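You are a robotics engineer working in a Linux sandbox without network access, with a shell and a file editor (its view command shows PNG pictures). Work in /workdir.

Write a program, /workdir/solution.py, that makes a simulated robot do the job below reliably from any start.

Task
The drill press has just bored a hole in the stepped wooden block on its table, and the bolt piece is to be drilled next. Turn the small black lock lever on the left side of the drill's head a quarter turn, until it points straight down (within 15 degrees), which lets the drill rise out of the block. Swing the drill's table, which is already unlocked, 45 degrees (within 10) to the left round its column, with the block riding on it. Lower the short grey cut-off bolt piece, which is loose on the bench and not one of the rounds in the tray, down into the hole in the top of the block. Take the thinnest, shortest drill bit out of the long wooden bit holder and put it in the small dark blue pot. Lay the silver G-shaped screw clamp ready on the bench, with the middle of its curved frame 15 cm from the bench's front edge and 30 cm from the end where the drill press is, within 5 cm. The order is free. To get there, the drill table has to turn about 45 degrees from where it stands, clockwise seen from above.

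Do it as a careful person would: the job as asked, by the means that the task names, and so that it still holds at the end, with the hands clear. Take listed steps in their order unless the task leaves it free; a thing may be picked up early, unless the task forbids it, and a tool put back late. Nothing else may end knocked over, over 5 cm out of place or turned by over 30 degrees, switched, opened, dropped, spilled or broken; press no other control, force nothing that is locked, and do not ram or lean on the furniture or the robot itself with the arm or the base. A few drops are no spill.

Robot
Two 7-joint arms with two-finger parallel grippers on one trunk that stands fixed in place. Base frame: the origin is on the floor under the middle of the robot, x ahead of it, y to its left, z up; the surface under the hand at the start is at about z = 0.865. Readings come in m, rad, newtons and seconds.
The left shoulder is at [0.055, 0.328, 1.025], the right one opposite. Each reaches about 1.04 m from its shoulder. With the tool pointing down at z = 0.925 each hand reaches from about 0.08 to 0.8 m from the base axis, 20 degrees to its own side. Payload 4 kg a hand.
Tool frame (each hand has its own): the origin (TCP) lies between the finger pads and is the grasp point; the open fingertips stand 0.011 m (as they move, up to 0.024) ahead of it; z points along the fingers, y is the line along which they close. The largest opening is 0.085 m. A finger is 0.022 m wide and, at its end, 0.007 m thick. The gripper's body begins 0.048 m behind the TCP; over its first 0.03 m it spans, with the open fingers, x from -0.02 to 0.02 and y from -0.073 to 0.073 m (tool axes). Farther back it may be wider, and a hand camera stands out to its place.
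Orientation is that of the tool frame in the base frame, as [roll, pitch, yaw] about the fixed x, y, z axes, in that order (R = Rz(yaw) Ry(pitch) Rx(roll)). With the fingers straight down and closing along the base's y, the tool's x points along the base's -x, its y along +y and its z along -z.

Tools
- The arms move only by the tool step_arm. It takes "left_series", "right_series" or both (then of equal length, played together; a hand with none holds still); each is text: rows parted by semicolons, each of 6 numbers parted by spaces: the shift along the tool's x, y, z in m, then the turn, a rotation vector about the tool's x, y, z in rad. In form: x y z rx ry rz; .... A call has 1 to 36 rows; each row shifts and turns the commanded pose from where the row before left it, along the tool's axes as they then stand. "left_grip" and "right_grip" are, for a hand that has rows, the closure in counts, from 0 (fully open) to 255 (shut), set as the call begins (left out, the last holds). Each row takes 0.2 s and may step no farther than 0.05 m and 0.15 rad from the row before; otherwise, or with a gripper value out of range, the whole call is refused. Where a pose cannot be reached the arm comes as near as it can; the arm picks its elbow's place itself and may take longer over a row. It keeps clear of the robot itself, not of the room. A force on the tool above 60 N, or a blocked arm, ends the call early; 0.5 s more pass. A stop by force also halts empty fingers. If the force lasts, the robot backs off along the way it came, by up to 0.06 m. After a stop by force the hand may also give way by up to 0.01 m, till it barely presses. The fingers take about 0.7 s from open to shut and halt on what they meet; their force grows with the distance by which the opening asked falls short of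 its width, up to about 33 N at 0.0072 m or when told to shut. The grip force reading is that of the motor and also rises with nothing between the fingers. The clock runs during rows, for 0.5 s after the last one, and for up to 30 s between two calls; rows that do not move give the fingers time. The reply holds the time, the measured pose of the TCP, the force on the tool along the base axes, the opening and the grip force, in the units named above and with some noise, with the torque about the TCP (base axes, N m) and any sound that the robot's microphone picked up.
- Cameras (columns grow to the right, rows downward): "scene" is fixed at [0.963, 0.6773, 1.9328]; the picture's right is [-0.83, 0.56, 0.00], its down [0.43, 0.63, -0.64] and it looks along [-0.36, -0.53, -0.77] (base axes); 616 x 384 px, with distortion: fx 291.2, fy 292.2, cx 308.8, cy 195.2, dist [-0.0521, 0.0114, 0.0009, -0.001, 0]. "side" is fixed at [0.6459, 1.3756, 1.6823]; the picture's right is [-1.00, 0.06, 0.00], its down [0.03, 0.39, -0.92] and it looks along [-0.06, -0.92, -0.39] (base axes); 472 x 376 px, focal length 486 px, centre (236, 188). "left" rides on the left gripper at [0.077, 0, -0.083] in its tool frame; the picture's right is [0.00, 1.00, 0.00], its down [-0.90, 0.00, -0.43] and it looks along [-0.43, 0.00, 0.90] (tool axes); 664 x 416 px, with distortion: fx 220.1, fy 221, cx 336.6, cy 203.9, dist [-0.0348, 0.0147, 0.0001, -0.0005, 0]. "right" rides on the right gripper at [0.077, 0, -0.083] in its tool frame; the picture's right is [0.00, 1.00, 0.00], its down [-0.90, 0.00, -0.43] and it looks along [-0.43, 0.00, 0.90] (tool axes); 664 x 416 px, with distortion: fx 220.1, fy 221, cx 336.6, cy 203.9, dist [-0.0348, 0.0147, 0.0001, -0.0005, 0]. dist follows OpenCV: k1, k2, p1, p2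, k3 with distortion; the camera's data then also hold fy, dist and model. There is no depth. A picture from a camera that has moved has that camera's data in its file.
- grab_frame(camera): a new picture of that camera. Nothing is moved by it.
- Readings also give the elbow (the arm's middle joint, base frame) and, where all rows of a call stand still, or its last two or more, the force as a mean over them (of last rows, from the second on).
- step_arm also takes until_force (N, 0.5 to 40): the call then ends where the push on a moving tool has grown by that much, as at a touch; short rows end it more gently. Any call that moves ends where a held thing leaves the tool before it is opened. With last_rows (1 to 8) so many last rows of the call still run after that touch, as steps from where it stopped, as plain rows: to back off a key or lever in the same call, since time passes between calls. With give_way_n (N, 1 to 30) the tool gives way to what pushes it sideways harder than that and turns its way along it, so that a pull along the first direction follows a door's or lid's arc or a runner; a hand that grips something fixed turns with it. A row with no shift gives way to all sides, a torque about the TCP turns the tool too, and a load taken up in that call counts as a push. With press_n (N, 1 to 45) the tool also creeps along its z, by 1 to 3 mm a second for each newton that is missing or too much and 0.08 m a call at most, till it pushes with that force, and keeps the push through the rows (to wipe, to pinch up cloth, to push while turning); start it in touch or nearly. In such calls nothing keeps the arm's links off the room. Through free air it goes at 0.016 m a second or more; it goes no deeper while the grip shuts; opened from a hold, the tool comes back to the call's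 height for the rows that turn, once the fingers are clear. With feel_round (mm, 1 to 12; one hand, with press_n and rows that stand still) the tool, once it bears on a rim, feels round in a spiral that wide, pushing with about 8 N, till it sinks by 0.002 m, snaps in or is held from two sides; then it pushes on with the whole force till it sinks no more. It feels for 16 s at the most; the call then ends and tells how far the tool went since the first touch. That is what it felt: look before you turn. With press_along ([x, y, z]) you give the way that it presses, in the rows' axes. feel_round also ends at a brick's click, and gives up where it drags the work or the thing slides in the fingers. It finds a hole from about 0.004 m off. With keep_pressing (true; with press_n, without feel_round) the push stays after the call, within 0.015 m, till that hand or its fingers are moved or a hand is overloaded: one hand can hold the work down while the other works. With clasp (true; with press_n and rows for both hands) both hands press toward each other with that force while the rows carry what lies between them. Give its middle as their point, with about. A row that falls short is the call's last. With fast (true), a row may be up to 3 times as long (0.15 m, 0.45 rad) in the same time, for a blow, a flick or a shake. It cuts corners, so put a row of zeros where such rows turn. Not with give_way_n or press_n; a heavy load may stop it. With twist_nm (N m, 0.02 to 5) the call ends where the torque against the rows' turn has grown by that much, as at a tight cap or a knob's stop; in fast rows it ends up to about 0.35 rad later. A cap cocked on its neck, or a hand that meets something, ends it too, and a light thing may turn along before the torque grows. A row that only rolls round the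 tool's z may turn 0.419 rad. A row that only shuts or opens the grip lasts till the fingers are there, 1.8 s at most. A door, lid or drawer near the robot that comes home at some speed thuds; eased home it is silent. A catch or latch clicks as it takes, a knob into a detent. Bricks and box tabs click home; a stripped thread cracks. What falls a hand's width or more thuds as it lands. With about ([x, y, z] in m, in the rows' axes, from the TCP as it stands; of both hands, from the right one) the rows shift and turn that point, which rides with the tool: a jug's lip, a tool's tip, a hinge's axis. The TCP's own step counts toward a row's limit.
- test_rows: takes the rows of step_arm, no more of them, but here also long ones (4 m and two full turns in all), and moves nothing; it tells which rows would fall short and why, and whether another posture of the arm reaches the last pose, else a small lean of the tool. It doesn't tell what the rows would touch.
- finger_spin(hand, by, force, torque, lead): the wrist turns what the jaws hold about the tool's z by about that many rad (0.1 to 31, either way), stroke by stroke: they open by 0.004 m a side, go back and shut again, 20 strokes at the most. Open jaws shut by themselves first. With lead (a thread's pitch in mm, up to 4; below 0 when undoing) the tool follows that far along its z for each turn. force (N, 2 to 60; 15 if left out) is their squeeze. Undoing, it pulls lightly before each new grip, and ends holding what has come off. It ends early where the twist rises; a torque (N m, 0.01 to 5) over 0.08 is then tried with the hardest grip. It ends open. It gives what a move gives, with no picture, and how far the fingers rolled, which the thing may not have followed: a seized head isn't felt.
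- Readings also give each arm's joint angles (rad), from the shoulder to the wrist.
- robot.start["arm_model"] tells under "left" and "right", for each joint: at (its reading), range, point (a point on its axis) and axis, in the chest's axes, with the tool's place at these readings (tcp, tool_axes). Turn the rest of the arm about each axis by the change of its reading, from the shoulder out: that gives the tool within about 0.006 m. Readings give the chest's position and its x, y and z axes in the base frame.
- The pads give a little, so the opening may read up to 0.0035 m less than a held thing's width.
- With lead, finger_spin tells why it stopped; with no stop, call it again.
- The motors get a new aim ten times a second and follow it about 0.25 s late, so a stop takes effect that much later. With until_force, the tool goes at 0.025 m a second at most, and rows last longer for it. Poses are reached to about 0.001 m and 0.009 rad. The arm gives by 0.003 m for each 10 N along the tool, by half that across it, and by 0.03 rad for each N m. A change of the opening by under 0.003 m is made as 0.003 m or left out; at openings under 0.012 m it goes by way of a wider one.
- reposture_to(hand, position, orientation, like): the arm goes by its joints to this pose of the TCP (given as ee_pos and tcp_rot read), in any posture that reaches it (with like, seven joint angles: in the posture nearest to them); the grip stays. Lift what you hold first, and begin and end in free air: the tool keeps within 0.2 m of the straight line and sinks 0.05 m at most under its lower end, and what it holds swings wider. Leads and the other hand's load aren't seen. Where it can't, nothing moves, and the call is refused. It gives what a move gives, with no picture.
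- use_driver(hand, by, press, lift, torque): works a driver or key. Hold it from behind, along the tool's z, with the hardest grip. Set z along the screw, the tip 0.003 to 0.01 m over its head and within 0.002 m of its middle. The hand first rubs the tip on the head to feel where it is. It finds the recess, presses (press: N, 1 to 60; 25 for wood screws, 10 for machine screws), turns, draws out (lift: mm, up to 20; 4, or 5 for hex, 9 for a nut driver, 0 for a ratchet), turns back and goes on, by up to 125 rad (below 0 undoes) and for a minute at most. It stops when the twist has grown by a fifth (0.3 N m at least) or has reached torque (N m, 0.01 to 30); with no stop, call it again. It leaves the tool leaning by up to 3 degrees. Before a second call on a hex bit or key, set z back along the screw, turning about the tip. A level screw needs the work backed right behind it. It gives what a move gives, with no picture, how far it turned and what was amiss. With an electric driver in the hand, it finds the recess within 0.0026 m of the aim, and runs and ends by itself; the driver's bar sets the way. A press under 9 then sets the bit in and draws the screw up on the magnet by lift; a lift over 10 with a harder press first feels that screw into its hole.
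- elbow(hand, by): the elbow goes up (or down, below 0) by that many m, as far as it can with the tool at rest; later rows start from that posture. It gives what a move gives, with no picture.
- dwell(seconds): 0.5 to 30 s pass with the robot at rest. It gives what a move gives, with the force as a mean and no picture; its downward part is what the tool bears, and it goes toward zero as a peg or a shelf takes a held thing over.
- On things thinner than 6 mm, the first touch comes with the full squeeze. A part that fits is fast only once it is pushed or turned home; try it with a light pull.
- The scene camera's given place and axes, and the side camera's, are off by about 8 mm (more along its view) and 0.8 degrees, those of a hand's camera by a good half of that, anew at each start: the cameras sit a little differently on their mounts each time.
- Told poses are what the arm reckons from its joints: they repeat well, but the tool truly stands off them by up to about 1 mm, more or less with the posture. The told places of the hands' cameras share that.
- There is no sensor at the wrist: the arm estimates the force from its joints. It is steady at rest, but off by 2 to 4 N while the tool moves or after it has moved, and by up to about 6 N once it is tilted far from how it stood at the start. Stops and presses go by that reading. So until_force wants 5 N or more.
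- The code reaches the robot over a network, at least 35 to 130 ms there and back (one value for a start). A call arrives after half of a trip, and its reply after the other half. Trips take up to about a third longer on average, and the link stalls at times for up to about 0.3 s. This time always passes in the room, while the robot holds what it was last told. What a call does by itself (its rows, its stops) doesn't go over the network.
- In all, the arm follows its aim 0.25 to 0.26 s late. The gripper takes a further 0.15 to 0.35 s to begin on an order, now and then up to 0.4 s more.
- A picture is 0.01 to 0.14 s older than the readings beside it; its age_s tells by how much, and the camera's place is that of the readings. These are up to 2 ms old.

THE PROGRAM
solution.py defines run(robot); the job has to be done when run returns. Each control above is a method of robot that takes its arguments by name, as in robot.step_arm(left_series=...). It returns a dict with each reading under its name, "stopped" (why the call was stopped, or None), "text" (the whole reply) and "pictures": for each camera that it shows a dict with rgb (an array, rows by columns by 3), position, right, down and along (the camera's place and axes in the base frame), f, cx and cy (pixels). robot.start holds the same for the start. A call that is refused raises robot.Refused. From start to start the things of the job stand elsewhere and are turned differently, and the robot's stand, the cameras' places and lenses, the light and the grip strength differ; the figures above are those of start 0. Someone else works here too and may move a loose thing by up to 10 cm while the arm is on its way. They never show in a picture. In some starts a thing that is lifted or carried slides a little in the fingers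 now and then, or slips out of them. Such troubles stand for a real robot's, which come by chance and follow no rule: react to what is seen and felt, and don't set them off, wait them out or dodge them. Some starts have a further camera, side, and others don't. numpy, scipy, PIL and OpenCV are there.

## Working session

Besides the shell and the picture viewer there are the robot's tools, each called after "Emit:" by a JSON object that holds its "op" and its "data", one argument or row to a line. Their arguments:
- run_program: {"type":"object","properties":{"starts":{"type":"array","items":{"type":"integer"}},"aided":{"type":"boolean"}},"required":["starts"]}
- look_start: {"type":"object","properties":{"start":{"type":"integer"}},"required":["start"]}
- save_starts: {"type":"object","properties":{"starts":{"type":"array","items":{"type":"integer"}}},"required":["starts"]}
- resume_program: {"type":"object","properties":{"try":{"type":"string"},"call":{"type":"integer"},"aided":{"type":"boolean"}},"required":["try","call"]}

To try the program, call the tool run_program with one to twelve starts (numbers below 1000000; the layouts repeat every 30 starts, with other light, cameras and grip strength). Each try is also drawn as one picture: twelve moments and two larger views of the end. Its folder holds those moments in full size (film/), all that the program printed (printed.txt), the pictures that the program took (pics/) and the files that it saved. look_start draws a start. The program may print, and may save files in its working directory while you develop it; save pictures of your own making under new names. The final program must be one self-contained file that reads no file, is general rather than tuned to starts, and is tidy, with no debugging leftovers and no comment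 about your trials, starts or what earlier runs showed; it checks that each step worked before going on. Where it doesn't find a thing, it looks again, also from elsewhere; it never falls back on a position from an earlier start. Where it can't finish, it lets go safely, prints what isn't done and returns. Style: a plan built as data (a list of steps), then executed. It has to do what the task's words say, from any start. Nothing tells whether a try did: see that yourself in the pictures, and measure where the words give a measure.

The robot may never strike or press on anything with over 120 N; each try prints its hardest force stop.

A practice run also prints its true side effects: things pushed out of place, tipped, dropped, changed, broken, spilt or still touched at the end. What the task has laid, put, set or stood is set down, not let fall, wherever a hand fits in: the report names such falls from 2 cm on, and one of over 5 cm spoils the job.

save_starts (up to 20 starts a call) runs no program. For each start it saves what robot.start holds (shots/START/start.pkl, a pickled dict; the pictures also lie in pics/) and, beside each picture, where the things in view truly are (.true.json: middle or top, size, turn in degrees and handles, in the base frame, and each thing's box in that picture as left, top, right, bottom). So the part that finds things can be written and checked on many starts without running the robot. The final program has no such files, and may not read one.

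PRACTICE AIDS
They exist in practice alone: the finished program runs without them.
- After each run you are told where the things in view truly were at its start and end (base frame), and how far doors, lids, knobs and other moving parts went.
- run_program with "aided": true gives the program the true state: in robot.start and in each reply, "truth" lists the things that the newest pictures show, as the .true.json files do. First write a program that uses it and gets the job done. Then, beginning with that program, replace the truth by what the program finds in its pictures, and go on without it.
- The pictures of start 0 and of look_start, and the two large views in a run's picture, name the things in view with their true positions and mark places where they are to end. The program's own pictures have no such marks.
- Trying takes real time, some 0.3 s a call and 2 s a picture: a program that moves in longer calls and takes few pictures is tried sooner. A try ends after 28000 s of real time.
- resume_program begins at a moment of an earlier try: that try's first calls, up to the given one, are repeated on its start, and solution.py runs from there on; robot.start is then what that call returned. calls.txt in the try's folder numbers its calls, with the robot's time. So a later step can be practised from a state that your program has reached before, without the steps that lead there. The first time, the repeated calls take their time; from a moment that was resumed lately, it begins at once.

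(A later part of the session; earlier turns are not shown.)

```bash
cd /workdir && cut -c1-200 runs/010_start0/log.txt | grep -v ' dwel' | sed -n '1,140p'
```

```text
[0 0s] ===== find_bench
[2 1s] look find_bench
[4 2s] look find_bench
[4 2s] ===== survey
[4 2s]   rank r 16 ways cost 1.18 direct False az 160 p 50 cpu0.1
[5 9s] repo r [ 0.3833 -0.6469  1.1749] F [ 0.6  0.3 -1.4] w 0.0851 f0   
[6 10s] step r [ 0.3832 -0.6467  1.1747] F [ 0.7  0.3 -1.3] w 0.0851 f0   
[6 10s]   rank l 112 ways cost 1.20 direct False az -180 p 56 cpu0.1
[7 17s] repo l [0.4849 0.2658 1.1874] F [-0.6 -0.7 -0.2] w 0.0851 f0   
[8 18s] step l [0.4847 0.2657 1.188 ] F [-0.9 -0.1 -0.3] w 0.0851 f0   
[10 19s] look survey
[10 19s]   rank l 112 ways cost 0.07 direct True az 150 p 66 cpu0.2
[11 22s] step l [0.391  0.0979 1.0854] F [0.2 0.6 0.5] w 0.0851 f0   
[13 23s] look survey
[13 23s]   rank l 112 ways cost 0.15 direct True az 160 p 40 cpu0.2
[14 26s] step l [0.6531 0.0951 1.0822] F [-1.4  1.4 -0.1] w 0.0851 f0   
[16 27s] look survey
[16 27s]   rank l 112 ways cost 0.27 direct True az -175 p 40 cpu0.2
[17 30s] step l [0.6495 0.3005 1.0637] F [-0.3 -0.7 -0.8] w 0.0851 f0   
[19 31s] look survey
[19 31s]   rank l 16 ways cost 0.22 direct True az -130 p 50 cpu0.1
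[20 35s] step l [0.445  0.7178 1.1748] F [-0.4 -1.   0.2] w 0.0851 f0   
[20 35s]   rank r 112 ways cost 0.26 direct True az -165 p 56 cpu0.2
[21 39s] step r [ 0.3642 -0.1651  1.1396] F [ 1.5  1.6 -0.2] w 0.0851 f0   
[23 40s] look survey
[23 40s]   rank r 112 ways cost 0.09 direct True az -135 p 60 cpu0.2
[24 42s] step r [ 0.3593 -0.0227  1.0805] F [-0.2  0.6 -0.3] w 0.0851 f0   
[26 43s] look survey
[26 43s]   rank r 112 ways cost 1.76 direct True az 145 p 36 cpu0.2
[27 47s] step r [ 0.4956 -0.1233  1.1384] F [ 1.  -0.1 -2. ] w 0.0851 f0   
[29 48s] look survey
[29 48s]   fit 0.96 d=[2.7 7.4 0. ] -0.2 cpu1.6
[29 48s]   note drill [ 0.7808 -0.3     0.865 ] -0.1 0 err [-0.2 -0. ] now 0.0 cpu0.0
[29 48s]   note head [ 0.6389 -0.2367  1.27  ] -0.1 0 true pivot [0.635, -0.262, 1.272] now 90.0 cpu0.0
[29 48s]   note table [ 0.7808 -0.3     0.865 ] -0.1 0 err [-0.2 -0. ] now 0.0 cpu0.0
[29 48s]   note block [ 0.6508 -0.2997  1.033 ] -0.1 0 err [-1.2 11.3] true [ 0.652 -0.311  1.009] yaw -90.0 tilt None cpu0.0
[29 48s]   sightings holder n=9 0.22@[0.914 0.437] -0.13@[0.774 0.932] -0.13@[0.774 0.932] cpu13.2
[29 48s]   note holder [0.9138 0.4369 0.865 ] -1.0 0 err [3.8 0.9] true [0.91  0.436 0.903] yaw 30.0 tilt 180 cpu0.0
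[29 48s]   sightings pot n=9 0.35@[0.851 0.048] 0.08@[0.851 0.765] 0.07@[0.853 0.809] cpu2.2
[29 48s]   note pot [0.851  0.0483 0.865 ] 0.0 0 err [0.  0.3] true [0.851 0.048 0.89 ] yaw 48.0 tilt 0 cpu0.0
[29 48s]   sightings bolt n=9 0.02@[ 0.655 -0.182] -0.10@[1.012 0.314] -0.13@[0.507 0.137] cpu2.2
[29 48s]   note bolt [ 0.6551 -0.1823  0.865 ] 0.0 0 err [-0.9  0.7] true [ 0.656 -0.183  0.878] yaw -9.0 tilt 0 cpu0.0
[29 48s]   sightings clamp n=9 0.11@[0.547 0.077] -0.05@[0.85  0.593] -0.08@[0.854 0.568] cpu4.2
[29 48s]   note clamp [0.5474 0.0766 0.865 ] -2.0 0 err [ 0.4 -0.4] true [0.547 0.077 0.877] yaw -91.0 tilt 0 cpu0.0
[29 48s] ===== turn_lever
[29 48s]   rank l 112 ways cost 1.36 direct False az 100 p 2 cpu0.2
[29 48s]   rank l 12 ways cost 2.49 direct False az 100 p 10 cpu0.6
[29 48s]   rank r 112 ways cost 2.80 direct False az 117 p 2 cpu0.1
[29 48s]   rank r 12 ways cost 2.92 direct False az 115 p 10 cpu0.3
[29 48s]   rank r 16 ways cost 0.43 direct True az 130 p 50 cpu0.2
[30 80s] step r [ 0.3807 -0.6467  1.1731] F [ 0.   0.5 -0.8] w 0.0851 f0   
[31 81s] step l [0.4449 0.7181 1.1743] F [-0.5 -0.3 -0.4] w 0.0851 f0 {'left_grip': 0}  
[31 81s]   rank l 112 ways cost 0.36 direct True az 128 p -6 cpu0.3
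[32 87s] step l [ 0.5404 -0.1186  1.2434] F [-2.   0.8 -2.6] w 0.0851 f0   
[34 88s] look turn_lever/see_head
[34 88s]   rank l 112 ways cost 0.64 direct True az 100 p 2 cpu0.3
[35 91s] step l [ 0.6177 -0.1249  1.2514] F [-2.1 -0.6 -0.8] w 0.0851 f0   
[37 92s] look turn_lever/see_head
[37 92s]   note head [ 0.634  -0.2493  1.27  ] 4.9 0 true pivot [0.635, -0.262, 1.272] now 90.0 cpu0.0
[37 92s]   fit 0.54 d=[ 1.6 -3.1  1.1] 0.1 cpu0.1
[37 92s]   note head [ 0.6356 -0.2524  1.2711] 5.0 0 true pivot [0.635, -0.262, 1.272] now 90.0 cpu0.0
[37 92s]   see_head lever 2 collar -0.093 cpu4.4
[38 95s] step l [ 0.6179 -0.1243  1.2518] F [-1.8 -0.2 -0.6] w 0.0000 f17 {'left_grip': 255}  
[38 95s]   rank l 12 ways cost 1.86 direct True az 105 p 10 cpu0.8
[39 97s] step l [ 0.5735 -0.1772  1.3113] F [-1.8  1.4 -0.1] w 0.0000 f17   
[40 98s] step l [ 0.5866 -0.2441  1.2921] F [-1.2  0.4  1.8] w 0.0000 f17   
[41 104s] step l [ 0.5943 -0.247   1.2538] F [-3.   2.   0.3] w 0.0000 f18  stopped in row 24 (left hand): the arm was blocked (hand on something outside); the commanded pose is now the measured one {
[42 105s] step l [ 0.5666 -0.2491  1.2532] F [-2.4  0.5 -0.2] w 0.0000 f17   {'stops so far': 1}
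[42 105s]   note head [ 0.6356 -0.2524  1.2711] 5.0 0 true pivot [0.635, -0.262, 1.272] now 33.9 cpu0.0
[43 106s] step l [ 0.5478 -0.1825  1.266 ] F [-1.2  1.9 -2.5] w 0.0000 f18   {'stops so far': 1}
[43 106s] ===== lever_is_down
[43 106s]   rank l 112 ways cost 0.43 direct True az 105 p 2 cpu0.2
[43 106s]   rank l 12 ways cost 0.72 direct True az 105 p 10 cpu0.6
[43 106s]   rank r 112 ways cost 2.14 direct False az 112 p 2 cpu0.1
[43 106s]   rank r 12 ways cost 1.76 direct False az 120 p 10 cpu0.3
[44 109s] step l [ 0.5482 -0.183   1.2659] F [-1.   2.1 -1.9] w 0.0851 f0 {'left_grip': 0}  {'stops so far': 1}
[44 109s]   rank l 112 ways cost 0.39 direct True az 133 p -6 cpu0.3
[45 112s] step l [ 0.5259 -0.1428  1.2455] F [-2.8  1.9 -0.3] w 0.0851 f0   {'stops so far': 1}
[47 113s] look lever_is_down/see_head
[47 113s]   rank l 112 ways cost 0.54 direct True az 105 p 2 cpu0.3
[48 116s] step l [ 0.6047 -0.1424  1.2528] F [-0.8  1.2 -0.3] w 0.0851 f0   {'stops so far': 1}
[50 117s] look lever_is_down/see_head
[50 117s]   note head [ 0.634  -0.2493  1.27  ] 4.9 0 true pivot [0.635, -0.262, 1.272] now 33.9 cpu0.0
[50 117s]   fit 0.54 d=[ 1.7 -3.   1. ] 0.5 cpu0.1
[50 117s]   note head [ 0.6357 -0.2523  1.271 ] 5.4 0 true pivot [0.635, -0.262, 1.272] now 33.9 cpu0.0
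[50 117s]   see_head lever 58 collar -0.036 cpu4.2
[50 117s] ===== measure_table
[50 117s]   rank l 112 ways cost 1.35 direct True az 160 p 40 cpu0.2
[50 117s]   rank r 112 ways cost 1.20 direct True az 160 p 40 cpu0.2
[50 117s]   rank l 112 ways cost 1.47 direct False az 160 p 30 cpu0.2
[51 122s] repo l [ 0.4449 -0.3064  1.1135] F [-1.8  1.5 -1.6] w 0.0851 f0   {'stops so far': 1}
[52 126s] repo l [ 0.5363 -0.2583  1.108 ] F [-1.4  0.8 -0.1] w 0.0851 f0   {'stops so far': 1}
[53 127s] step l [ 0.5365 -0.2575  1.109 ] F [-1.8  1.3  0.3] w 0.0851 f0   {'stops so far': 1}
[55 128s] look measure_table/see_table
[55 128s]   rank l 112 ways cost 2.92 direct True az 149 p 45 cpu0.2
[56 131s] step l [ 0.6005 -0.2707  1.0512] F [-0.2  0.3 -0.8] w 0.0851 f0   {'stops so far': 1}
[58 132s] look measure_table/see_table
[58 132s]   note block [ 0.6508 -0.2997  1.033 ] -0.1 0 err [-1.2 11.3] true [ 0.652 -0.311  1.009] yaw -90.0 tilt None cpu0.0
[58 132s]   note table [ 0.7808 -0.3     0.865 ] -0.1 0 err [-0.2 -0. ] now 0.0 cpu0.0
[58 132s]   fit 0.45 d=[  2.2 -10.9   0. ] 0.4 cpu0.1
[58 132s]   fit 0.46 d=[ 0.  -0.1  0. ] -0.0 cpu0.1
[58 132s]   note block [ 0.653  -0.3107  1.033 ] 0.2 0 err [1.  0.3] true [ 0.652 -0.311  1.009] yaw -90.0 tilt None cpu0.0
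[58 132s] ===== clear
[58 132s]   note block [ 0.6829 -0.2173  1.033 ] -44.8 0 err [30.9 93.7] true [ 0.652 -0.311  1.009] yaw -90.0 tilt None cpu0.0
[58 132s]   note table [ 0.7808 -0.3     0.865 ] -45.1 0 err [-0.2 -0. ] now 0.0 cpu0.0
[58 132s]   rank r 48 ways NONE cpu0.3
[58 132s]   note block [ 0.653  -0.3107  1.033 ] 0.2 0 err [1.  0.3] true [ 0.652 -0.311  1.009] yaw -90.0 tilt None cpu0.0
[58 132s]   note table [ 0.7808 -0.3     0.865 ] -0.1 0 err [-0.2 -0. ] now 0.0 cpu0.0
[58 132s]   rank l 48 ways cost 2.09 direct False az 90 p 50 cpu0.2
[58 132s]   rank r 48 ways cost 2.32 direct False az 105 p 50 cpu0.3
[59 136s] step l [ 0.6009 -0.2698  1.0508] F [-0.2  0.2 -1. ] w 0.0353 f0 {'left_grip': 150}  {'stops so far': 1}
[59 136s]   rank l 48 ways cost 2.09 direct False az 90 p 50 cpu0.2
[60 140s] repo l [0.4163 0.0349 1.0531] F [0.7 0.3 0.9] w 0.0353 f0   {'stops so far': 1}
[61 144s] repo l [ 0.6548 -0.1303  0.9582] F [-1.7 -0.1  0.2] w 0.0353 f0   {'stops so far': 1}
[62 145s] step l [ 0.6559 -0.1302  0.9585] F [-1.6 -0.8 -0.4] w 0.0353 f0   {'stops so far': 1}
[64 146s] look clear/clear_bolt/pick_bolt/close_in
[64 146s]   sightings bolt n=1 0.27@[ 0.656 -0.183] cpu0.1
[64 146s]   note bolt [ 0.6562 -0.1825  0.865 ] 0.0 0 err [0.2 0.5] true [ 0.656 -0.183  0.878] yaw -9.0 tilt 0 cpu0.0
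[65 148s] step l [ 0.6562 -0.175   0.9042] F [-0.6  0.1  1.5] w 0.0353 f0   {'stops so far': 1}
[67 149s] look clear/clear_bolt/pick_bolt
[67 149s]   sightings bolt n=1 0.21@[ 0.656 -0.182] cpu0.0
[68 152s] step l [ 0.656  -0.1758  0.9048] F [ 0.  -0.1  1. ] w 0.0091 f33 {'left_grip': 255}  {'stops so far': 1}
[69 154s] step l [ 0.6568 -0.1747  0.9547] F [-1.4  0.8 -0.9] w 0.0091 f33   {'stops so far': 1}
[69 154s]   rank l 72 ways cost 0.25 direct True az 90 p 50 cpu2.1
[69 154s]   rank l 72 ways cost 0.25 direct True az 90 p 50 cpu1.9
[70 160s] step l [ 0.5063 -0.1467  0.9563] F [-1.7 -0.7  0.2] w 0.0091 f33   {'stops so far': 1}
[71 162s] step l [ 0.5057 -0.1456  0.9108] F [-2.1  0.9  0.1] w 0.0091 f34   {'stops so far': 1}
[72 164s] step l [ 0.5068 -0.1448  0.9043] F [-2.2  0.8  0.3] w 0.0091 f33 {'until_force': 5}  {'stops so far': 1}
[73 165s] step l [ 0.5068 -0.1448  0.9043] F [-2.   0.9 -0.1] w 0.0353 f0 {'left_grip': 150}  {'stops so far': 1}
[74 167s] step l [ 0.506  -0.1448  0.9331] F [-2.5 -0.3 -0.7] w 0.0353 f0   {'stops so far': 1}
[74 167s]   note bolt [ 0.5062 -0.1525  0.865 ] 0.0 0 err [-0.8 -0.5] true [ 0.507 -0.152  0.878] yaw -9.0 tilt 0 cpu0.0
[75 168s] step l [ 0.5062 -0.1447  0.9732] F [-1.9  1.   0. ] w 0.0353 f0   {'stops so far': 1}
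[75 168s] ===== swing_table
[75 168s]   rank l 16 ways NONE cpu0.1
[75 168s]   rank r 16 ways cost 2.89 direct False az 159 p 35 cpu0.9
[75 168s]   rank l 16 ways cost 0.62 direct True az -130 p 70 cpu0.1
[76 175s] step l [0.444  0.7175 1.1733] F [-0.8 -2.2  0.5] w 0.0353 f0   {'stops so far': 1}
[77 176s] step r [ 0.3806 -0.6464  1.1732] F [ 0.3  0.  -1.1] w 0.0000 f26 {'right_grip': 255}  {'stops so far': 1}
[77 176s]   rank r 16 ways cost 2.85 direct False az 159 p 35 cpu1.2
[78 183s] repo r [ 0.5252 -0.4331  1.0305] F [ 0.3  1.5 -1.8] w 0.0000 f27   {'stops so far': 1}
```

View /workdir/runs/010_start0/film.png

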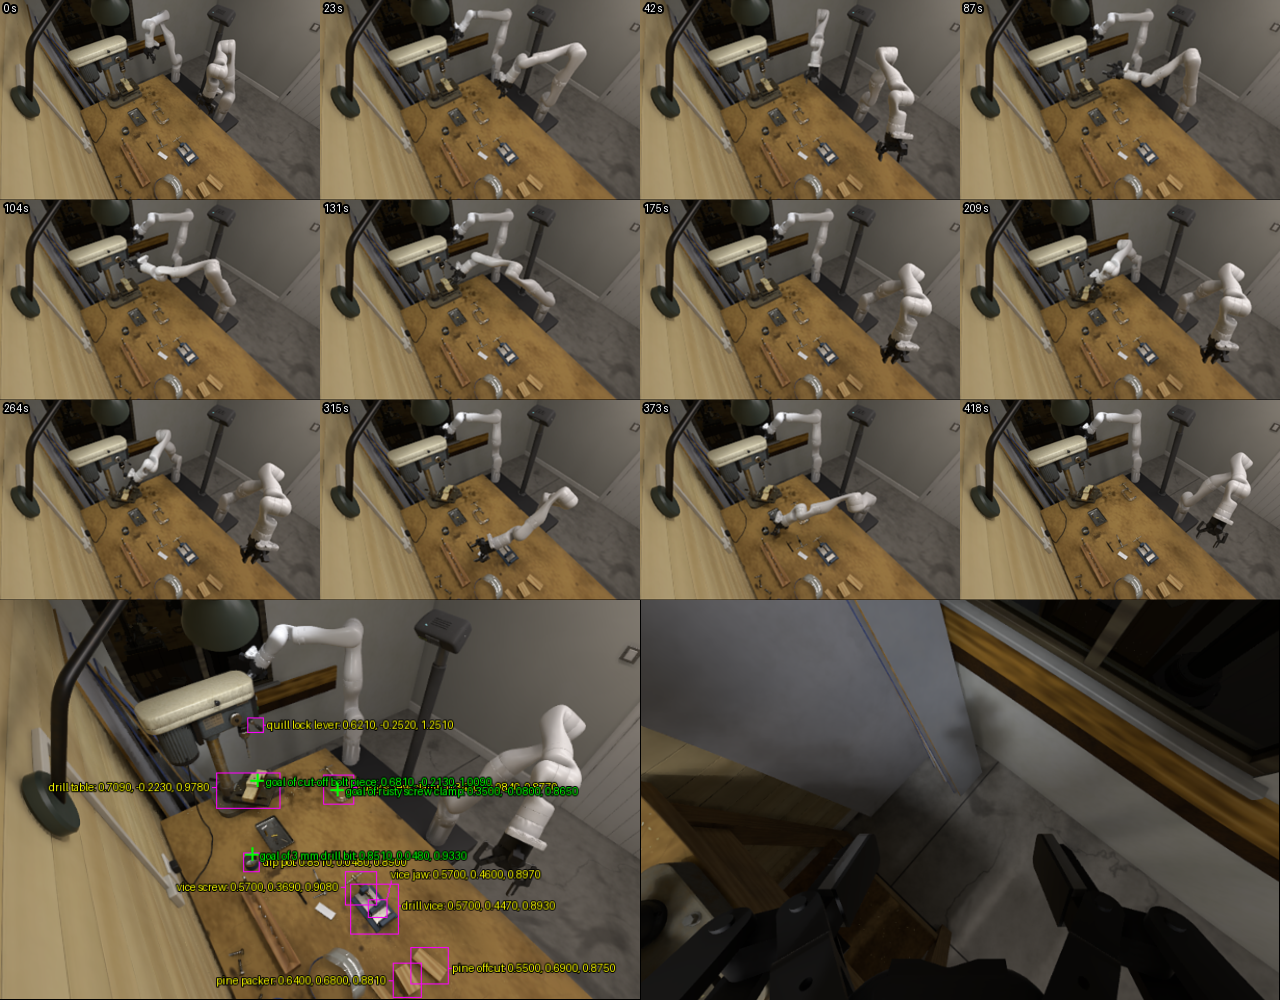

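```bash
cd /workdir && ls && wc -l p*.py && cat p0_head.py p1_arm.py
```

```text
__pycache__
dev.py
dv.py
kin.py
mont.py
p0_head.py
p1_arm.py
p2_cell.py
p3_cam.py
p4_fit.py
p5_things.py
p6_job.py
pics
runs
shots
solution.py
start0
t1.py
t10.py
t2.py
t3.py
t4.py
t5.py
t6.py
t7.py
t8.py
t9.py
tr.py
v
zoom.py
  172 p0_head.py
  326 p1_arm.py
   45 p2_cell.py
  186 p3_cam.py
  128 p4_fit.py
  111 p5_things.py
  480 p6_job.py
 1448 total
"""Bench job at a drill press, done with two arms and their hand cameras.

Lengths are in metres and angles in degrees, except joint angles and rotation vectors.
"""
from dataclasses import dataclass
from functools import cached_property
from itertools import combinations, product

import cv2
import numpy as np
from scipy import ndimage
from scipy.optimize import least_squares, minimize
from scipy.sparse.csgraph import dijkstra
from scipy.spatial.transform import Rotation

UP = np.array([0.0, 0.0, 1.0])
HANDS = ("left", "right")
BENCH_HEIGHT = 0.865


class Trouble(Exception):
    """A step did not go as it should."""


# ---------------------------------------------------------------- geometry

def norm(v):
    return np.linalg.norm(v, axis=-1)


def unit(v):
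    v = np.asarray(v, float)
    return v / norm(v)[..., None]


def heading(angle):
    """Level unit vector at this angle from the base's x axis."""
    a = np.radians(angle)
    return np.stack([np.cos(a), np.sin(a), np.zeros_like(a)], -1)


def bearing(v):
    return np.degrees(np.arctan2(v[..., 1], v[..., 0]))


def wrap(angle):
    return (angle + 180.0) % 360.0 - 180.0


def turn(vector):
    return Rotation.from_rotvec(vector).as_matrix()


def turn_between(first, second):
    """Rotation vector, in the axes of the first frame, that leads to the second."""
    return Rotation.from_matrix(np.swapaxes(first, -1, -2) @ second).as_rotvec()


def about_up(angle):
    return turn(np.radians(angle) * UP)


def at_height(point, z):
    return np.array([point[0], point[1], z])


def aim(azimuth, pitch, roll=0.0):
    """Tool axes with the fingers along azimuth, pitch below level, the camera on top."""
    p = np.radians(pitch)
    z = heading(azimuth) * np.cos(p) - UP * np.sin(p)
    x = heading(azimuth) * np.sin(p) + UP * np.cos(p)
    return np.stack([x, np.cross(z, x), z], 1) @ about_up(roll)


def corners(*spans):
    """All points that take one value from each span."""
    return np.array(list(product(*spans)), float)


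def lattice(low, high, spacing, z):
    """Points on the level z, as an array with x along its rows' index and y along its columns'."""
    x, y = np.meshgrid(np.arange(low[0], high[0], spacing), np.arange(low[1], high[1], spacing), indexing="ij")
    return np.stack([x, y, np.full_like(x, z)], -1)


def rectangle(low, high, z, spacing=0.004):
    """Points that fill a level rectangle evenly."""
    spans = [np.linspace(a, b, int(abs(b - a) / spacing) + 2) for a, b in zip(low, high)]
    return corners(*spans, (z,))


def circle(radius, z, count=16):
    return radius * heading(np.arange(count) * 360 / count) + z * UP


def stroke(path, z, spacing=0.004):
    """Points along a level line through the (x, y) corners of a path."""
    path = np.c_[path, np.full(len(path), z)]
    return np.vstack([np.linspace(a, b, int(norm(b - a) / spacing) + 1, endpoint=False) for a, b in zip(path, path[1:])])


@dataclass
class Frame:
    """A thing's origin, its turn about the vertical, and the lean of its z axis toward its x."""
    origin: np.ndarray
    yaw: float = 0.0
    lean: float = 0.0

    @cached_property
    def axes(self):
        return about_up(self.yaw) @ turn([0, np.radians(self.lean), 0])

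    def to_base(self, local):
        return self.origin + np.asarray(local, float) @ self.axes.T

    def to_local(self, point):
        return (np.asarray(point, float) - self.origin) @ self.axes

    def moved(self, local=(0, 0, 0), yaw=0.0, lean=0.0):
        return Frame(self.to_base(local), self.yaw + yaw, self.lean + lean)


@dataclass
class Solid:
    """A box between two corners given in a frame; its edges along that frame's z may be rounded."""
    frame: Frame
    low: tuple
    high: tuple
    rounding: float = 0.0

    def distance(self, points):
        low, high = np.array(self.low), np.array(self.high)
        d = np.abs(self.frame.to_local(points) - (low + high) / 2) - (high - low) / 2
        x, y = d[..., 0] + self.rounding, d[..., 1] + self.rounding
        side = np.hypot(np.maximum(x, 0), np.maximum(y, 0)) + np.minimum(np.maximum(x, y), 0)
        side, z = side - self.rounding, d[..., 2]
        return np.hypot(np.maximum(side, 0), np.maximum(z, 0)) + np.minimum(np.maximum(side, z), 0)

    def outline(self, eye):
        """Points on the edges that face the eye, and the edges' directions there."""
        low, high, eye = np.array(self.low), np.array(self.high), self.frame.to_local(eye)
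        spacing = np.clip(np.sort(high - low)[2] / 24, 0.0015, 0.008)
        (x0, y0), (x1, y1) = low[:2] + self.rounding, high[:2] - self.rounding
        hubs = np.array([[x1, y1, 0], [x0, y1, 0], [x0, y0, 0], [x1, y0, 0]])
        rim, angles = [], []
        for k, hub in enumerate(hubs):
            arc = 90 * k + np.linspace(0, 90, 7 if self.rounding else 2)
            side = np.linspace(hub, hubs[(k + 1) % 4], int(norm(hub - hubs[(k + 1) % 4]) / spacing) + 2)[1:-1]
            rim += [hub] * len(arc) + list(side)
            angles += list(arc) + [90 * k + 90] * len(side)
        normals = heading(np.array(angles))
        rim = np.array(rim) + self.rounding * normals
        facing = ((eye - rim) * normals).sum(1) > 0
        upright = facing != np.roll(facing, -1)
        if not self.rounding:
            upright |= facing & (np.diff(angles, append=360) > 0)
        share = np.clip(norm(rim - np.roll(rim, 1, 0)) / spacing, 0, 1)
        thinned = np.diff(np.floor(np.cumsum(share)), prepend=0) > 0
        points, directions = [], []
        for z, open_to_eye in ((low[2], eye[2] < low[2]), (high[2], eye[2] > high[2])):
            shown = thinned & (facing | open_to_eye)
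            points.append(rim[shown] + z * UP)
            directions.append(np.cross(UP, normals[shown]))
        for z in np.arange(low[2] + spacing / 2, high[2], spacing):
            points.append((rim + np.roll(rim, -1, 0))[upright] / 2 + z * UP)
            directions.append(np.tile(UP, (upright.sum(), 1)))
        return self.frame.to_base(np.vstack(points)), np.vstack(directions) @ self.frame.axes.T


def rod(frame, radius, start, end):
    """A cylinder along a frame's z axis."""
    return Solid(frame, (-radius, -radius, start), (radius, radius, end), radius)


# ---------------------------------------------------------------- arms

FULL_OPENING = 0.085
CAMERA_PLACE = np.array([0.077, 0.0, -0.083])
CAMERA_TILT = 25.5
HAND_BALLS = np.array([  # x, y, z in tool axes, radius
    [0, 0, -0.080, 0.034], [0, 0, -0.112, 0.041], [0, 0, -0.150, 0.044], [0, 0, -0.195, 0.048],
    [0, 0, -0.250, 0.060], [0.086, 0.006, -0.098, 0.022], [0.086, -0.006, -0.098, 0.022],
    [0.062, 0.026, -0.152, 0.028], [0.062, -0.026, -0.152, 0.028],
    [-0.036, 0.010, -0.097, 0.021], [-0.036, -0.010, -0.097, 0.021],
    [-0.036, 0.010, -0.117, 0.021], [-0.036, -0.010, -0.117, 0.021]])
FINGER_BALLS = 6


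def fingertip_reach(opening):
    """How far the fingertips stand ahead of the TCP."""
    return 0.024 - 0.013 * (opening / FULL_OPENING) ** 2


def hand_balls(opening):
    """Balls that cover the hand, those of the fingers first."""
    half, tip = opening / 2, fingertip_reach(opening)
    finger = np.array([[0, half + 0.003, tip - 0.010, 0.011], [0, half + 0.005, tip - 0.028, 0.012],
                       [0, half + 0.016, tip - 0.050, 0.019], [0, 0.044 + 0.25 * half, -0.064, 0.022]])
    both = np.stack([finger, finger * [1, -1, 1, 1]], 1).reshape(-1, 4)
    return np.vstack([both, HAND_BALLS])


class Chain:
    """Kinematics of one arm, for many postures at a time."""

    def __init__(self, start, hand):
        model = start["arm_model"][hand]
        origin, axes = np.array(start["chest position"]), np.array(start["chest axes"])
        self.at = np.array(model["at"])
        self.low, self.high = np.array(model["range"]).T
        self.points = origin + np.array(model["point"] + [model["tcp"]]) @ axes
        self.axes = unit(np.array(model["axis"]) @ axes)
        self.tool = Rotation.from_matrix((np.array(model["tool_axes"]) @ axes).T).as_matrix()
        self.cross = np.array([np.cross(axis, -np.eye(3)) for axis in self.axes])

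    def forward(self, q):
        """Points on the joints' axes and the TCP, the joints' axes, and the tool's axes."""
        change = np.atleast_2d(q) - self.at
        rotation = np.tile(np.eye(3), (len(change), 1, 1))
        points, axes = [np.tile(self.points[0], (len(change), 1))], []
        for i, cross in enumerate(self.cross):
            angle = change[:, i, None, None]
            axes.append(rotation @ self.axes[i])
            rotation = rotation @ (np.eye(3) + np.sin(angle) * cross + (1 - np.cos(angle)) * (cross @ cross))
            points.append(points[-1] + rotation @ (self.points[i + 1] - self.points[i]))
        return np.stack(points, 1), np.stack(axes, 1), rotation @ self.tool

    def solve(self, place, axes, q, rounds):
        """Least-norm inverse kinematics from the postures q; also gives what is left to go."""
        for done in range(rounds + 1):
            points, joint_axes, tool = self.forward(q)
            swing = Rotation.from_matrix(axes @ np.swapaxes(tool, 1, 2)).as_rotvec()
            error = np.hstack([place - points[:, 7], 0.3 * swing])
            if done == rounds:
                return q, norm(error)
            rates = np.concatenate([np.cross(joint_axes, points[:, 7:] - points[:, :7]), 0.3 * joint_axes], 2)
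            damping = (2e-5 + 0.1 * norm(error) ** 2)[:, None, None] * np.eye(6)
            step = rates @ np.linalg.solve(np.swapaxes(rates, 1, 2) @ rates + damping, error[..., None])
            q = np.clip(q + step[..., 0], self.low + 0.04, self.high - 0.04)

    def follow(self, q, place, axes, steps):
        """Postures along straight tool paths from q to these poses, and whether they get there."""
        points, _, tool = self.forward(q)
        swing = turn_between(tool, axes)
        path, reached = [], np.ones(len(q), bool)
        for part in np.linspace(0, 1, steps + 1)[1:]:
            q, left = self.solve(points[:, 7] + part * (place - points[:, 7]), tool @ turn(part * swing), q, 4)
            reached &= left < 0.001
            path.append(q)
        return np.stack(path, 1), reached

    def balls(self, q, opening):
        """Centres and radii of balls that cover the hand and the moving links."""
        points, axes, tool = self.forward(q)
        hand = hand_balls(opening)
        shoulder, elbow, wrist = points[:, 1], points[:, 3], points[:, 5]
        links = [(wrist + side * 0.025 * axes[:, 5], 0.058) for side in (-1, 1)]
        links += [(wrist + part * (elbow - wrist), 0.065) for part in (0.25, 0.5, 0.75)]
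        links += [(elbow + side * 0.025 * axes[:, 3], 0.07) for side in (-1, 1)]
        links += [(elbow + part * (shoulder - elbow), 0.07) for part in (0.2, 0.4, 0.6)]
        centres = points[:, 7:] + hand[:, :3] @ np.swapaxes(tool, 1, 2)
        return (np.concatenate([centres, np.stack([c for c, _ in links], 1)], 1),
                np.r_[hand[:, 3], [r for _, r in links]])


@dataclass
class Way:
    """One way to do a move: a first pose, further poses joined by straight lines, and a cost."""
    poses: list
    cost: float = 0.0
    note: object = None
    posture: np.ndarray = None
    direct: bool = False


class Arm:
    """One arm: plans postures that keep clear of the room's solids, and carries them out."""

    def __init__(self, cell, hand):
        self.cell, self.hand = cell, hand
        self.chain = Chain(cell.robot.start, hand)
        self.side = 1.0 if hand == "left" else -1.0
        self.shoulder = self.chain.points[1]
        self.load = np.zeros((0, 4))
        self.random = np.random.default_rng(0)
        self.mount = Mount()

    def read(self, name):
        return np.array(self.cell.reading[f"{self.hand}_{name}"], float)

    q = property(lambda self: self.read("joint angles"))
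    place = property(lambda self: self.read("ee_pos"))
    axes = property(lambda self: Rotation.from_euler("xyz", self.read("tcp_rot")).as_matrix())
    opening = property(lambda self: float(self.read("grip_width")))
    force = property(lambda self: self.read("force"))
    other = property(lambda self: self.cell.arms[HANDS[self.hand == "left"]])

    def clearance(self, q, opening=None, touch=(), alone=False):
        """Least gap to the room and the other arm. The fingers and the load may touch the things named."""
        shape = q.shape[:-1]
        q = q.reshape(-1, 7)
        centres, radii = self.chain.balls(q, self.opening if opening is None else opening)
        points, _, tool = self.chain.forward(q)
        centres = np.concatenate([points[:, 7:] + self.load[:, :3] @ np.swapaxes(tool, 1, 2), centres], 1)
        radii = np.r_[self.load[:, 3], radii]
        tips = len(self.load) + FINGER_BALLS
        gap = np.full(len(q), 0.1)
        for name, solids in self.cell.room.items():
            part = slice(tips if name in touch else 0, -8 if name == self.hand else None)
            for solid in solids:
                gap = np.minimum(gap, (solid.distance(centres[:, part]) - radii[part]).min(1))
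        for centre, radius in () if alone else self.other.body():
            gap = np.minimum(gap, (norm(centres - centre) - radii).min(1) - radius - 0.02)
        return gap.reshape(shape)

    def body(self):
        centres, radii = self.chain.balls(self.q, self.opening)
        return list(zip(centres[0], radii))

    def strain(self, path):
        """Cost of paths for nearing the joints' ends, a straight wrist or a twisted arm."""
        room = np.minimum(path - self.chain.low, self.chain.high - path)
        room[..., 3] = np.minimum(3 * (path[..., 3] - self.chain.low[3]), 2 * (self.chain.high[3] - path[..., 3]))
        cost = 4 * np.maximum(0.4 - room, 0).sum(-1) + np.maximum(0.25 - np.abs(path[..., 5]), 0)
        cost += 0.08 * (path[..., [0, 2, 4, 6]] ** 2).sum(-1)
        return cost.max(1) + 0.3 * np.abs(np.diff(path, axis=1, prepend=path[:, :1])).max((1, 2))

    def seeds(self, places):
        """Random elbow-up postures that face these places."""
        q = np.array([0, 0.5, 0, 1.6, 0, 0.4, 0]) + self.random.normal(size=(len(places), 7)) * [
            0.4, 0.3, 0.7, 0.2, 0.9, 0.8, 1.0]
        q[:, 0] += np.radians(bearing(places - self.shoulder)) * self.chain.axes[0, 2]
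        return np.clip(q, self.chain.low + 0.1, self.chain.high - 0.1)

    def rank(self, ways, opening=None, touch=(), margin=0.004, alone=False):
        """The ways that this arm can go, each with its first posture, the best first."""
        places = np.array([[pose[0] for pose in way.poses] for way in ways], float)
        axes = np.array([[pose[1] for pose in way.poses] for way in ways], float)
        count = len(ways)
        lead, reached = self.chain.follow(np.tile(self.q, (count, 1)), places[:, 0], axes[:, 0], 16)
        reached &= norm(turn_between(self.axes, axes[:, 0])) < 2.7
        lead_gap = np.full(count, -1.0)
        if reached.any():
            needed = min(0.012, self.clearance(self.q[None], None, touch, alone)[0] - 0.002)
            lead_gap[reached] = self.clearance(lead[reached], None, touch, alone).min(1) - needed
        straight = np.flatnonzero(lead_gap > 0)
        which = np.repeat(np.arange(count), int(np.clip(600 // count, 5, 40)))
        q, left = self.chain.solve(places[which, 0], axes[which, 0], self.seeds(places[which, 0]), 25)
        which, q = np.r_[straight, which[left < 0.001]], np.vstack([lead[straight, -1], q[left < 0.001]])
        if not len(q):
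            return []
        cost = (1.6 if len(self.load) else 0.6) + 0.25 * np.abs(q - self.q).max(1)
        cost[:len(straight)] = 0.3 * self.strain(lead[straight]) + 0.15 * np.abs(lead[straight, -1] - self.q).max(1)
        path, good = q[:, None], np.ones(len(q), bool)
        for k in range(1, places.shape[1]):
            swings = norm(turn_between(axes[:, k - 1], axes[:, k]))
            length = max(norm(places[:, k] - places[:, k - 1]).max() / 0.02, swings.max() / 0.1)
            leg, reached = self.chain.follow(path[:, -1], places[which, k], axes[which, k], int(min(length, 18)) + 1)
            path, good = np.concatenate([path, leg], 1), good & reached & (swings[which] < 2.7)
        gap = np.full(len(q), -1.0)
        if good.any():
            gap[good] = self.clearance(path[good], opening, touch, alone).min(1)
        cost += self.strain(path) + 60 * np.maximum(0.025 - gap, 0) + np.array([way.cost for way in ways])[which]
        return [Way(ways[which[i]].poses, cost[i], ways[which[i]].note, q[i], i < len(straight))
                for i in np.argsort(cost) if gap[i] > margin][:8]

    def swing_is_clear(self, first, second, margin):
        """Whether the joints can run straight from one posture to another."""
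        parts = np.linspace(0, 1, int(np.abs(second - first).max() / 0.05) + 3)[:, None]
        path = first + parts * (second - first)
        tcp = self.chain.forward(path)[0][:, 7]
        if norm(tcp - tcp[0] - parts * (tcp[-1] - tcp[0])).max() > 0.16:
            return False
        if tcp[:, 2].min() < min(tcp[0, 2], tcp[-1, 2]) - 0.035:
            return False
        gap = self.clearance(path)
        needed = np.minimum(margin, np.minimum(gap[0] + 0.1 * parts[:, 0], gap[-1] + 0.1 * (1 - parts[:, 0])) - 0.003)
        return bool((gap >= needed).all())

    def route(self, goal, margin=0.03):
        """Postures that lead from here to the goal by clear swings, or None."""
        here = self.q
        if self.swing_is_clear(here, goal, margin):
            return [goal]
        parts = self.random.uniform(size=(900, 1))
        spread = self.random.normal(size=(900, 7)) * self.random.uniform(0.1, 0.7, (900, 1))
        stops = np.clip(here + parts * (goal - here) + spread, self.chain.low + 0.2, self.chain.high - 0.2)
        nodes = np.vstack([here, goal, stops[self.clearance(stops) > margin + 0.015][:120]])
        lengths = norm(nodes[:, None] - nodes) + 0.8
        checked = set()
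        for _ in range(500):
            before = dijkstra(lengths, indices=1, return_predecessors=True)[1]
            if before[0] < 0:
                break
            chain = [0]
            while chain[-1] != 1:
                chain.append(before[chain[-1]])
            for a, b in zip(chain, chain[1:]):
                if (a, b) not in checked and not self.swing_is_clear(nodes[a], nodes[b], margin):
                    lengths[a, b] = lengths[b, a] = 0
                    break
                checked.add((a, b))
            else:
                return list(nodes[chain[1:]])
        return None

    def swing(self, posture):
        """Go to a posture by the joints; False if the robot refuses."""
        points, _, tool = self.chain.forward(posture)
        try:
            reply = self.cell.call("reposture_to", hand=self.hand, position=points[0, 7].tolist(), like=posture.tolist(),
                                   orientation=Rotation.from_matrix(tool[0]).as_euler("xyz").tolist())
        except self.cell.robot.Refused:
            return False
        if reply["stopped"]:
            raise Trouble(f"the {self.hand} arm was stopped: {reply['stopped']}")
        return True

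    def reach(self, ways, **limits):
        """Go to the first pose of the best of these ways that can be got to, and give that way."""
        for _ in range(3):
            before = self.q
            for way in self.rank(ways, **limits):
                stops = [] if way.direct else self.route(way.posture)
                if stops is not None and all(self.swing(stop) for stop in stops):
                    self.glide(way.poses[0])
                    return way
                if np.abs(self.q - before).max() > 0.05:
                    break
        raise Trouble(f"the {self.hand} arm finds no clear way")

    def carry(self, ways, **limits):
        """Like reach, but where it can, first rise to the height of the goal or above it and then go across."""
        place, axes = self.place, self.axes
        back = unit(at_height(self.shoulder - place, 0))
        lifted = [Way([(at_height(place + out * back, max(place[2], way.poses[0][0][2]) + extra), axes),
                       (way.poses[0][0] + extra * UP, way.poses[0][1]), *way.poses], way.cost + 4 * (extra + out), way.note)
                  for way in ways for extra, out in ((0, 0), (0.08, 0), (0, 0.1))]
        if not self.rank(lifted, **limits):
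            return self.reach(ways, **limits)
        way = self.reach(lifted, **limits)
        self.glide(*way.poses[1:3], pace=0.025)
        return Way(way.poses[2:], way.cost, way.note)

    def step(self, rows, opening=None, **options):
        options[f"{self.hand}_series"] = ";".join(" ".join(f"{v:.5f}" for v in row) for row in rows)
        if opening is not None:
            options[f"{self.hand}_grip"] = int(round(255 * np.clip(1 - opening / FULL_OPENING, 0, 1)))
        return self.cell.call("step_arm", **options)

    def glide(self, *poses, pace=0.035, contact=False, **options):
        """Move the tool in straight lines through the poses, by at most pace in a row."""
        place, axes, rows = self.place, self.axes, []
        for goal, goal_axes in poses:
            swing = turn_between(axes, goal_axes)
            count = int(max(norm(goal - place) / pace, norm(swing) / min(0.13, 5 * pace))) + 1
            rows += [np.r_[(goal - place) @ axes @ turn(swing * k / count), swing] / count for k in range(count)]
            place, axes = goal, goal_axes
        if len(rows) == 1 and norm(rows[0]) < 0.0004:
            return self.cell.reading
        for first in range(0, len(rows), 36):
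            reply = self.step(rows[first:first + 36], **options)
            if reply["stopped"]:
                break
        if not contact and (norm(self.place - place) > 0.008 or norm(turn_between(self.axes, axes)) > 0.06):
            raise Trouble(f"the {self.hand} hand fell short of a pose ({reply['stopped'] or 'out of reach'})")
        return reply

    def shift(self, by, **options):
        return self.glide((self.place + by, self.axes), **options)

    def grip(self, opening):
        """Set the fingers' opening, and give the opening that they come to."""
        self.step([np.zeros(6)], opening)
        return self.opening

    def look(self):
        """A new picture from this hand's camera."""
        self.cell.call("dwell", seconds=0.5)
        picture = self.cell.call("grab_frame", camera=self.hand)["pictures"][self.hand]
        shot = Shot(picture, self.mount, (self.place, self.axes), self.opening, self.other.body())
        self.mount.add(shot)
        return shot

    def observe(self, ways):
        self.reach(ways, margin=0.015)
        return self.look()


def vantages(target, distance, azimuth, pitch, leeway=1.0):
    """Ways to get a hand's camera to see the target from about this distance, along about this direction."""
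    ways = []
    for scale, aside, steeper in product((1, 0.85, 1.2, 1.45), (0, -15, 15, -35, 35, -60, 60), (0, -12, 12, 25)):
        sight = azimuth + leeway * aside, pitch + leeway * steeper
        axes = aim(sight[0], sight[1] - CAMERA_TILT + 6)
        camera = target - scale * distance * aim(*sight)[:, 2]
        ways.append(Way([(camera - axes @ CAMERA_PLACE, axes)], 4 * abs(scale - 1) + abs(aside) / 30 + abs(steeper) / 14))
    return ways
```

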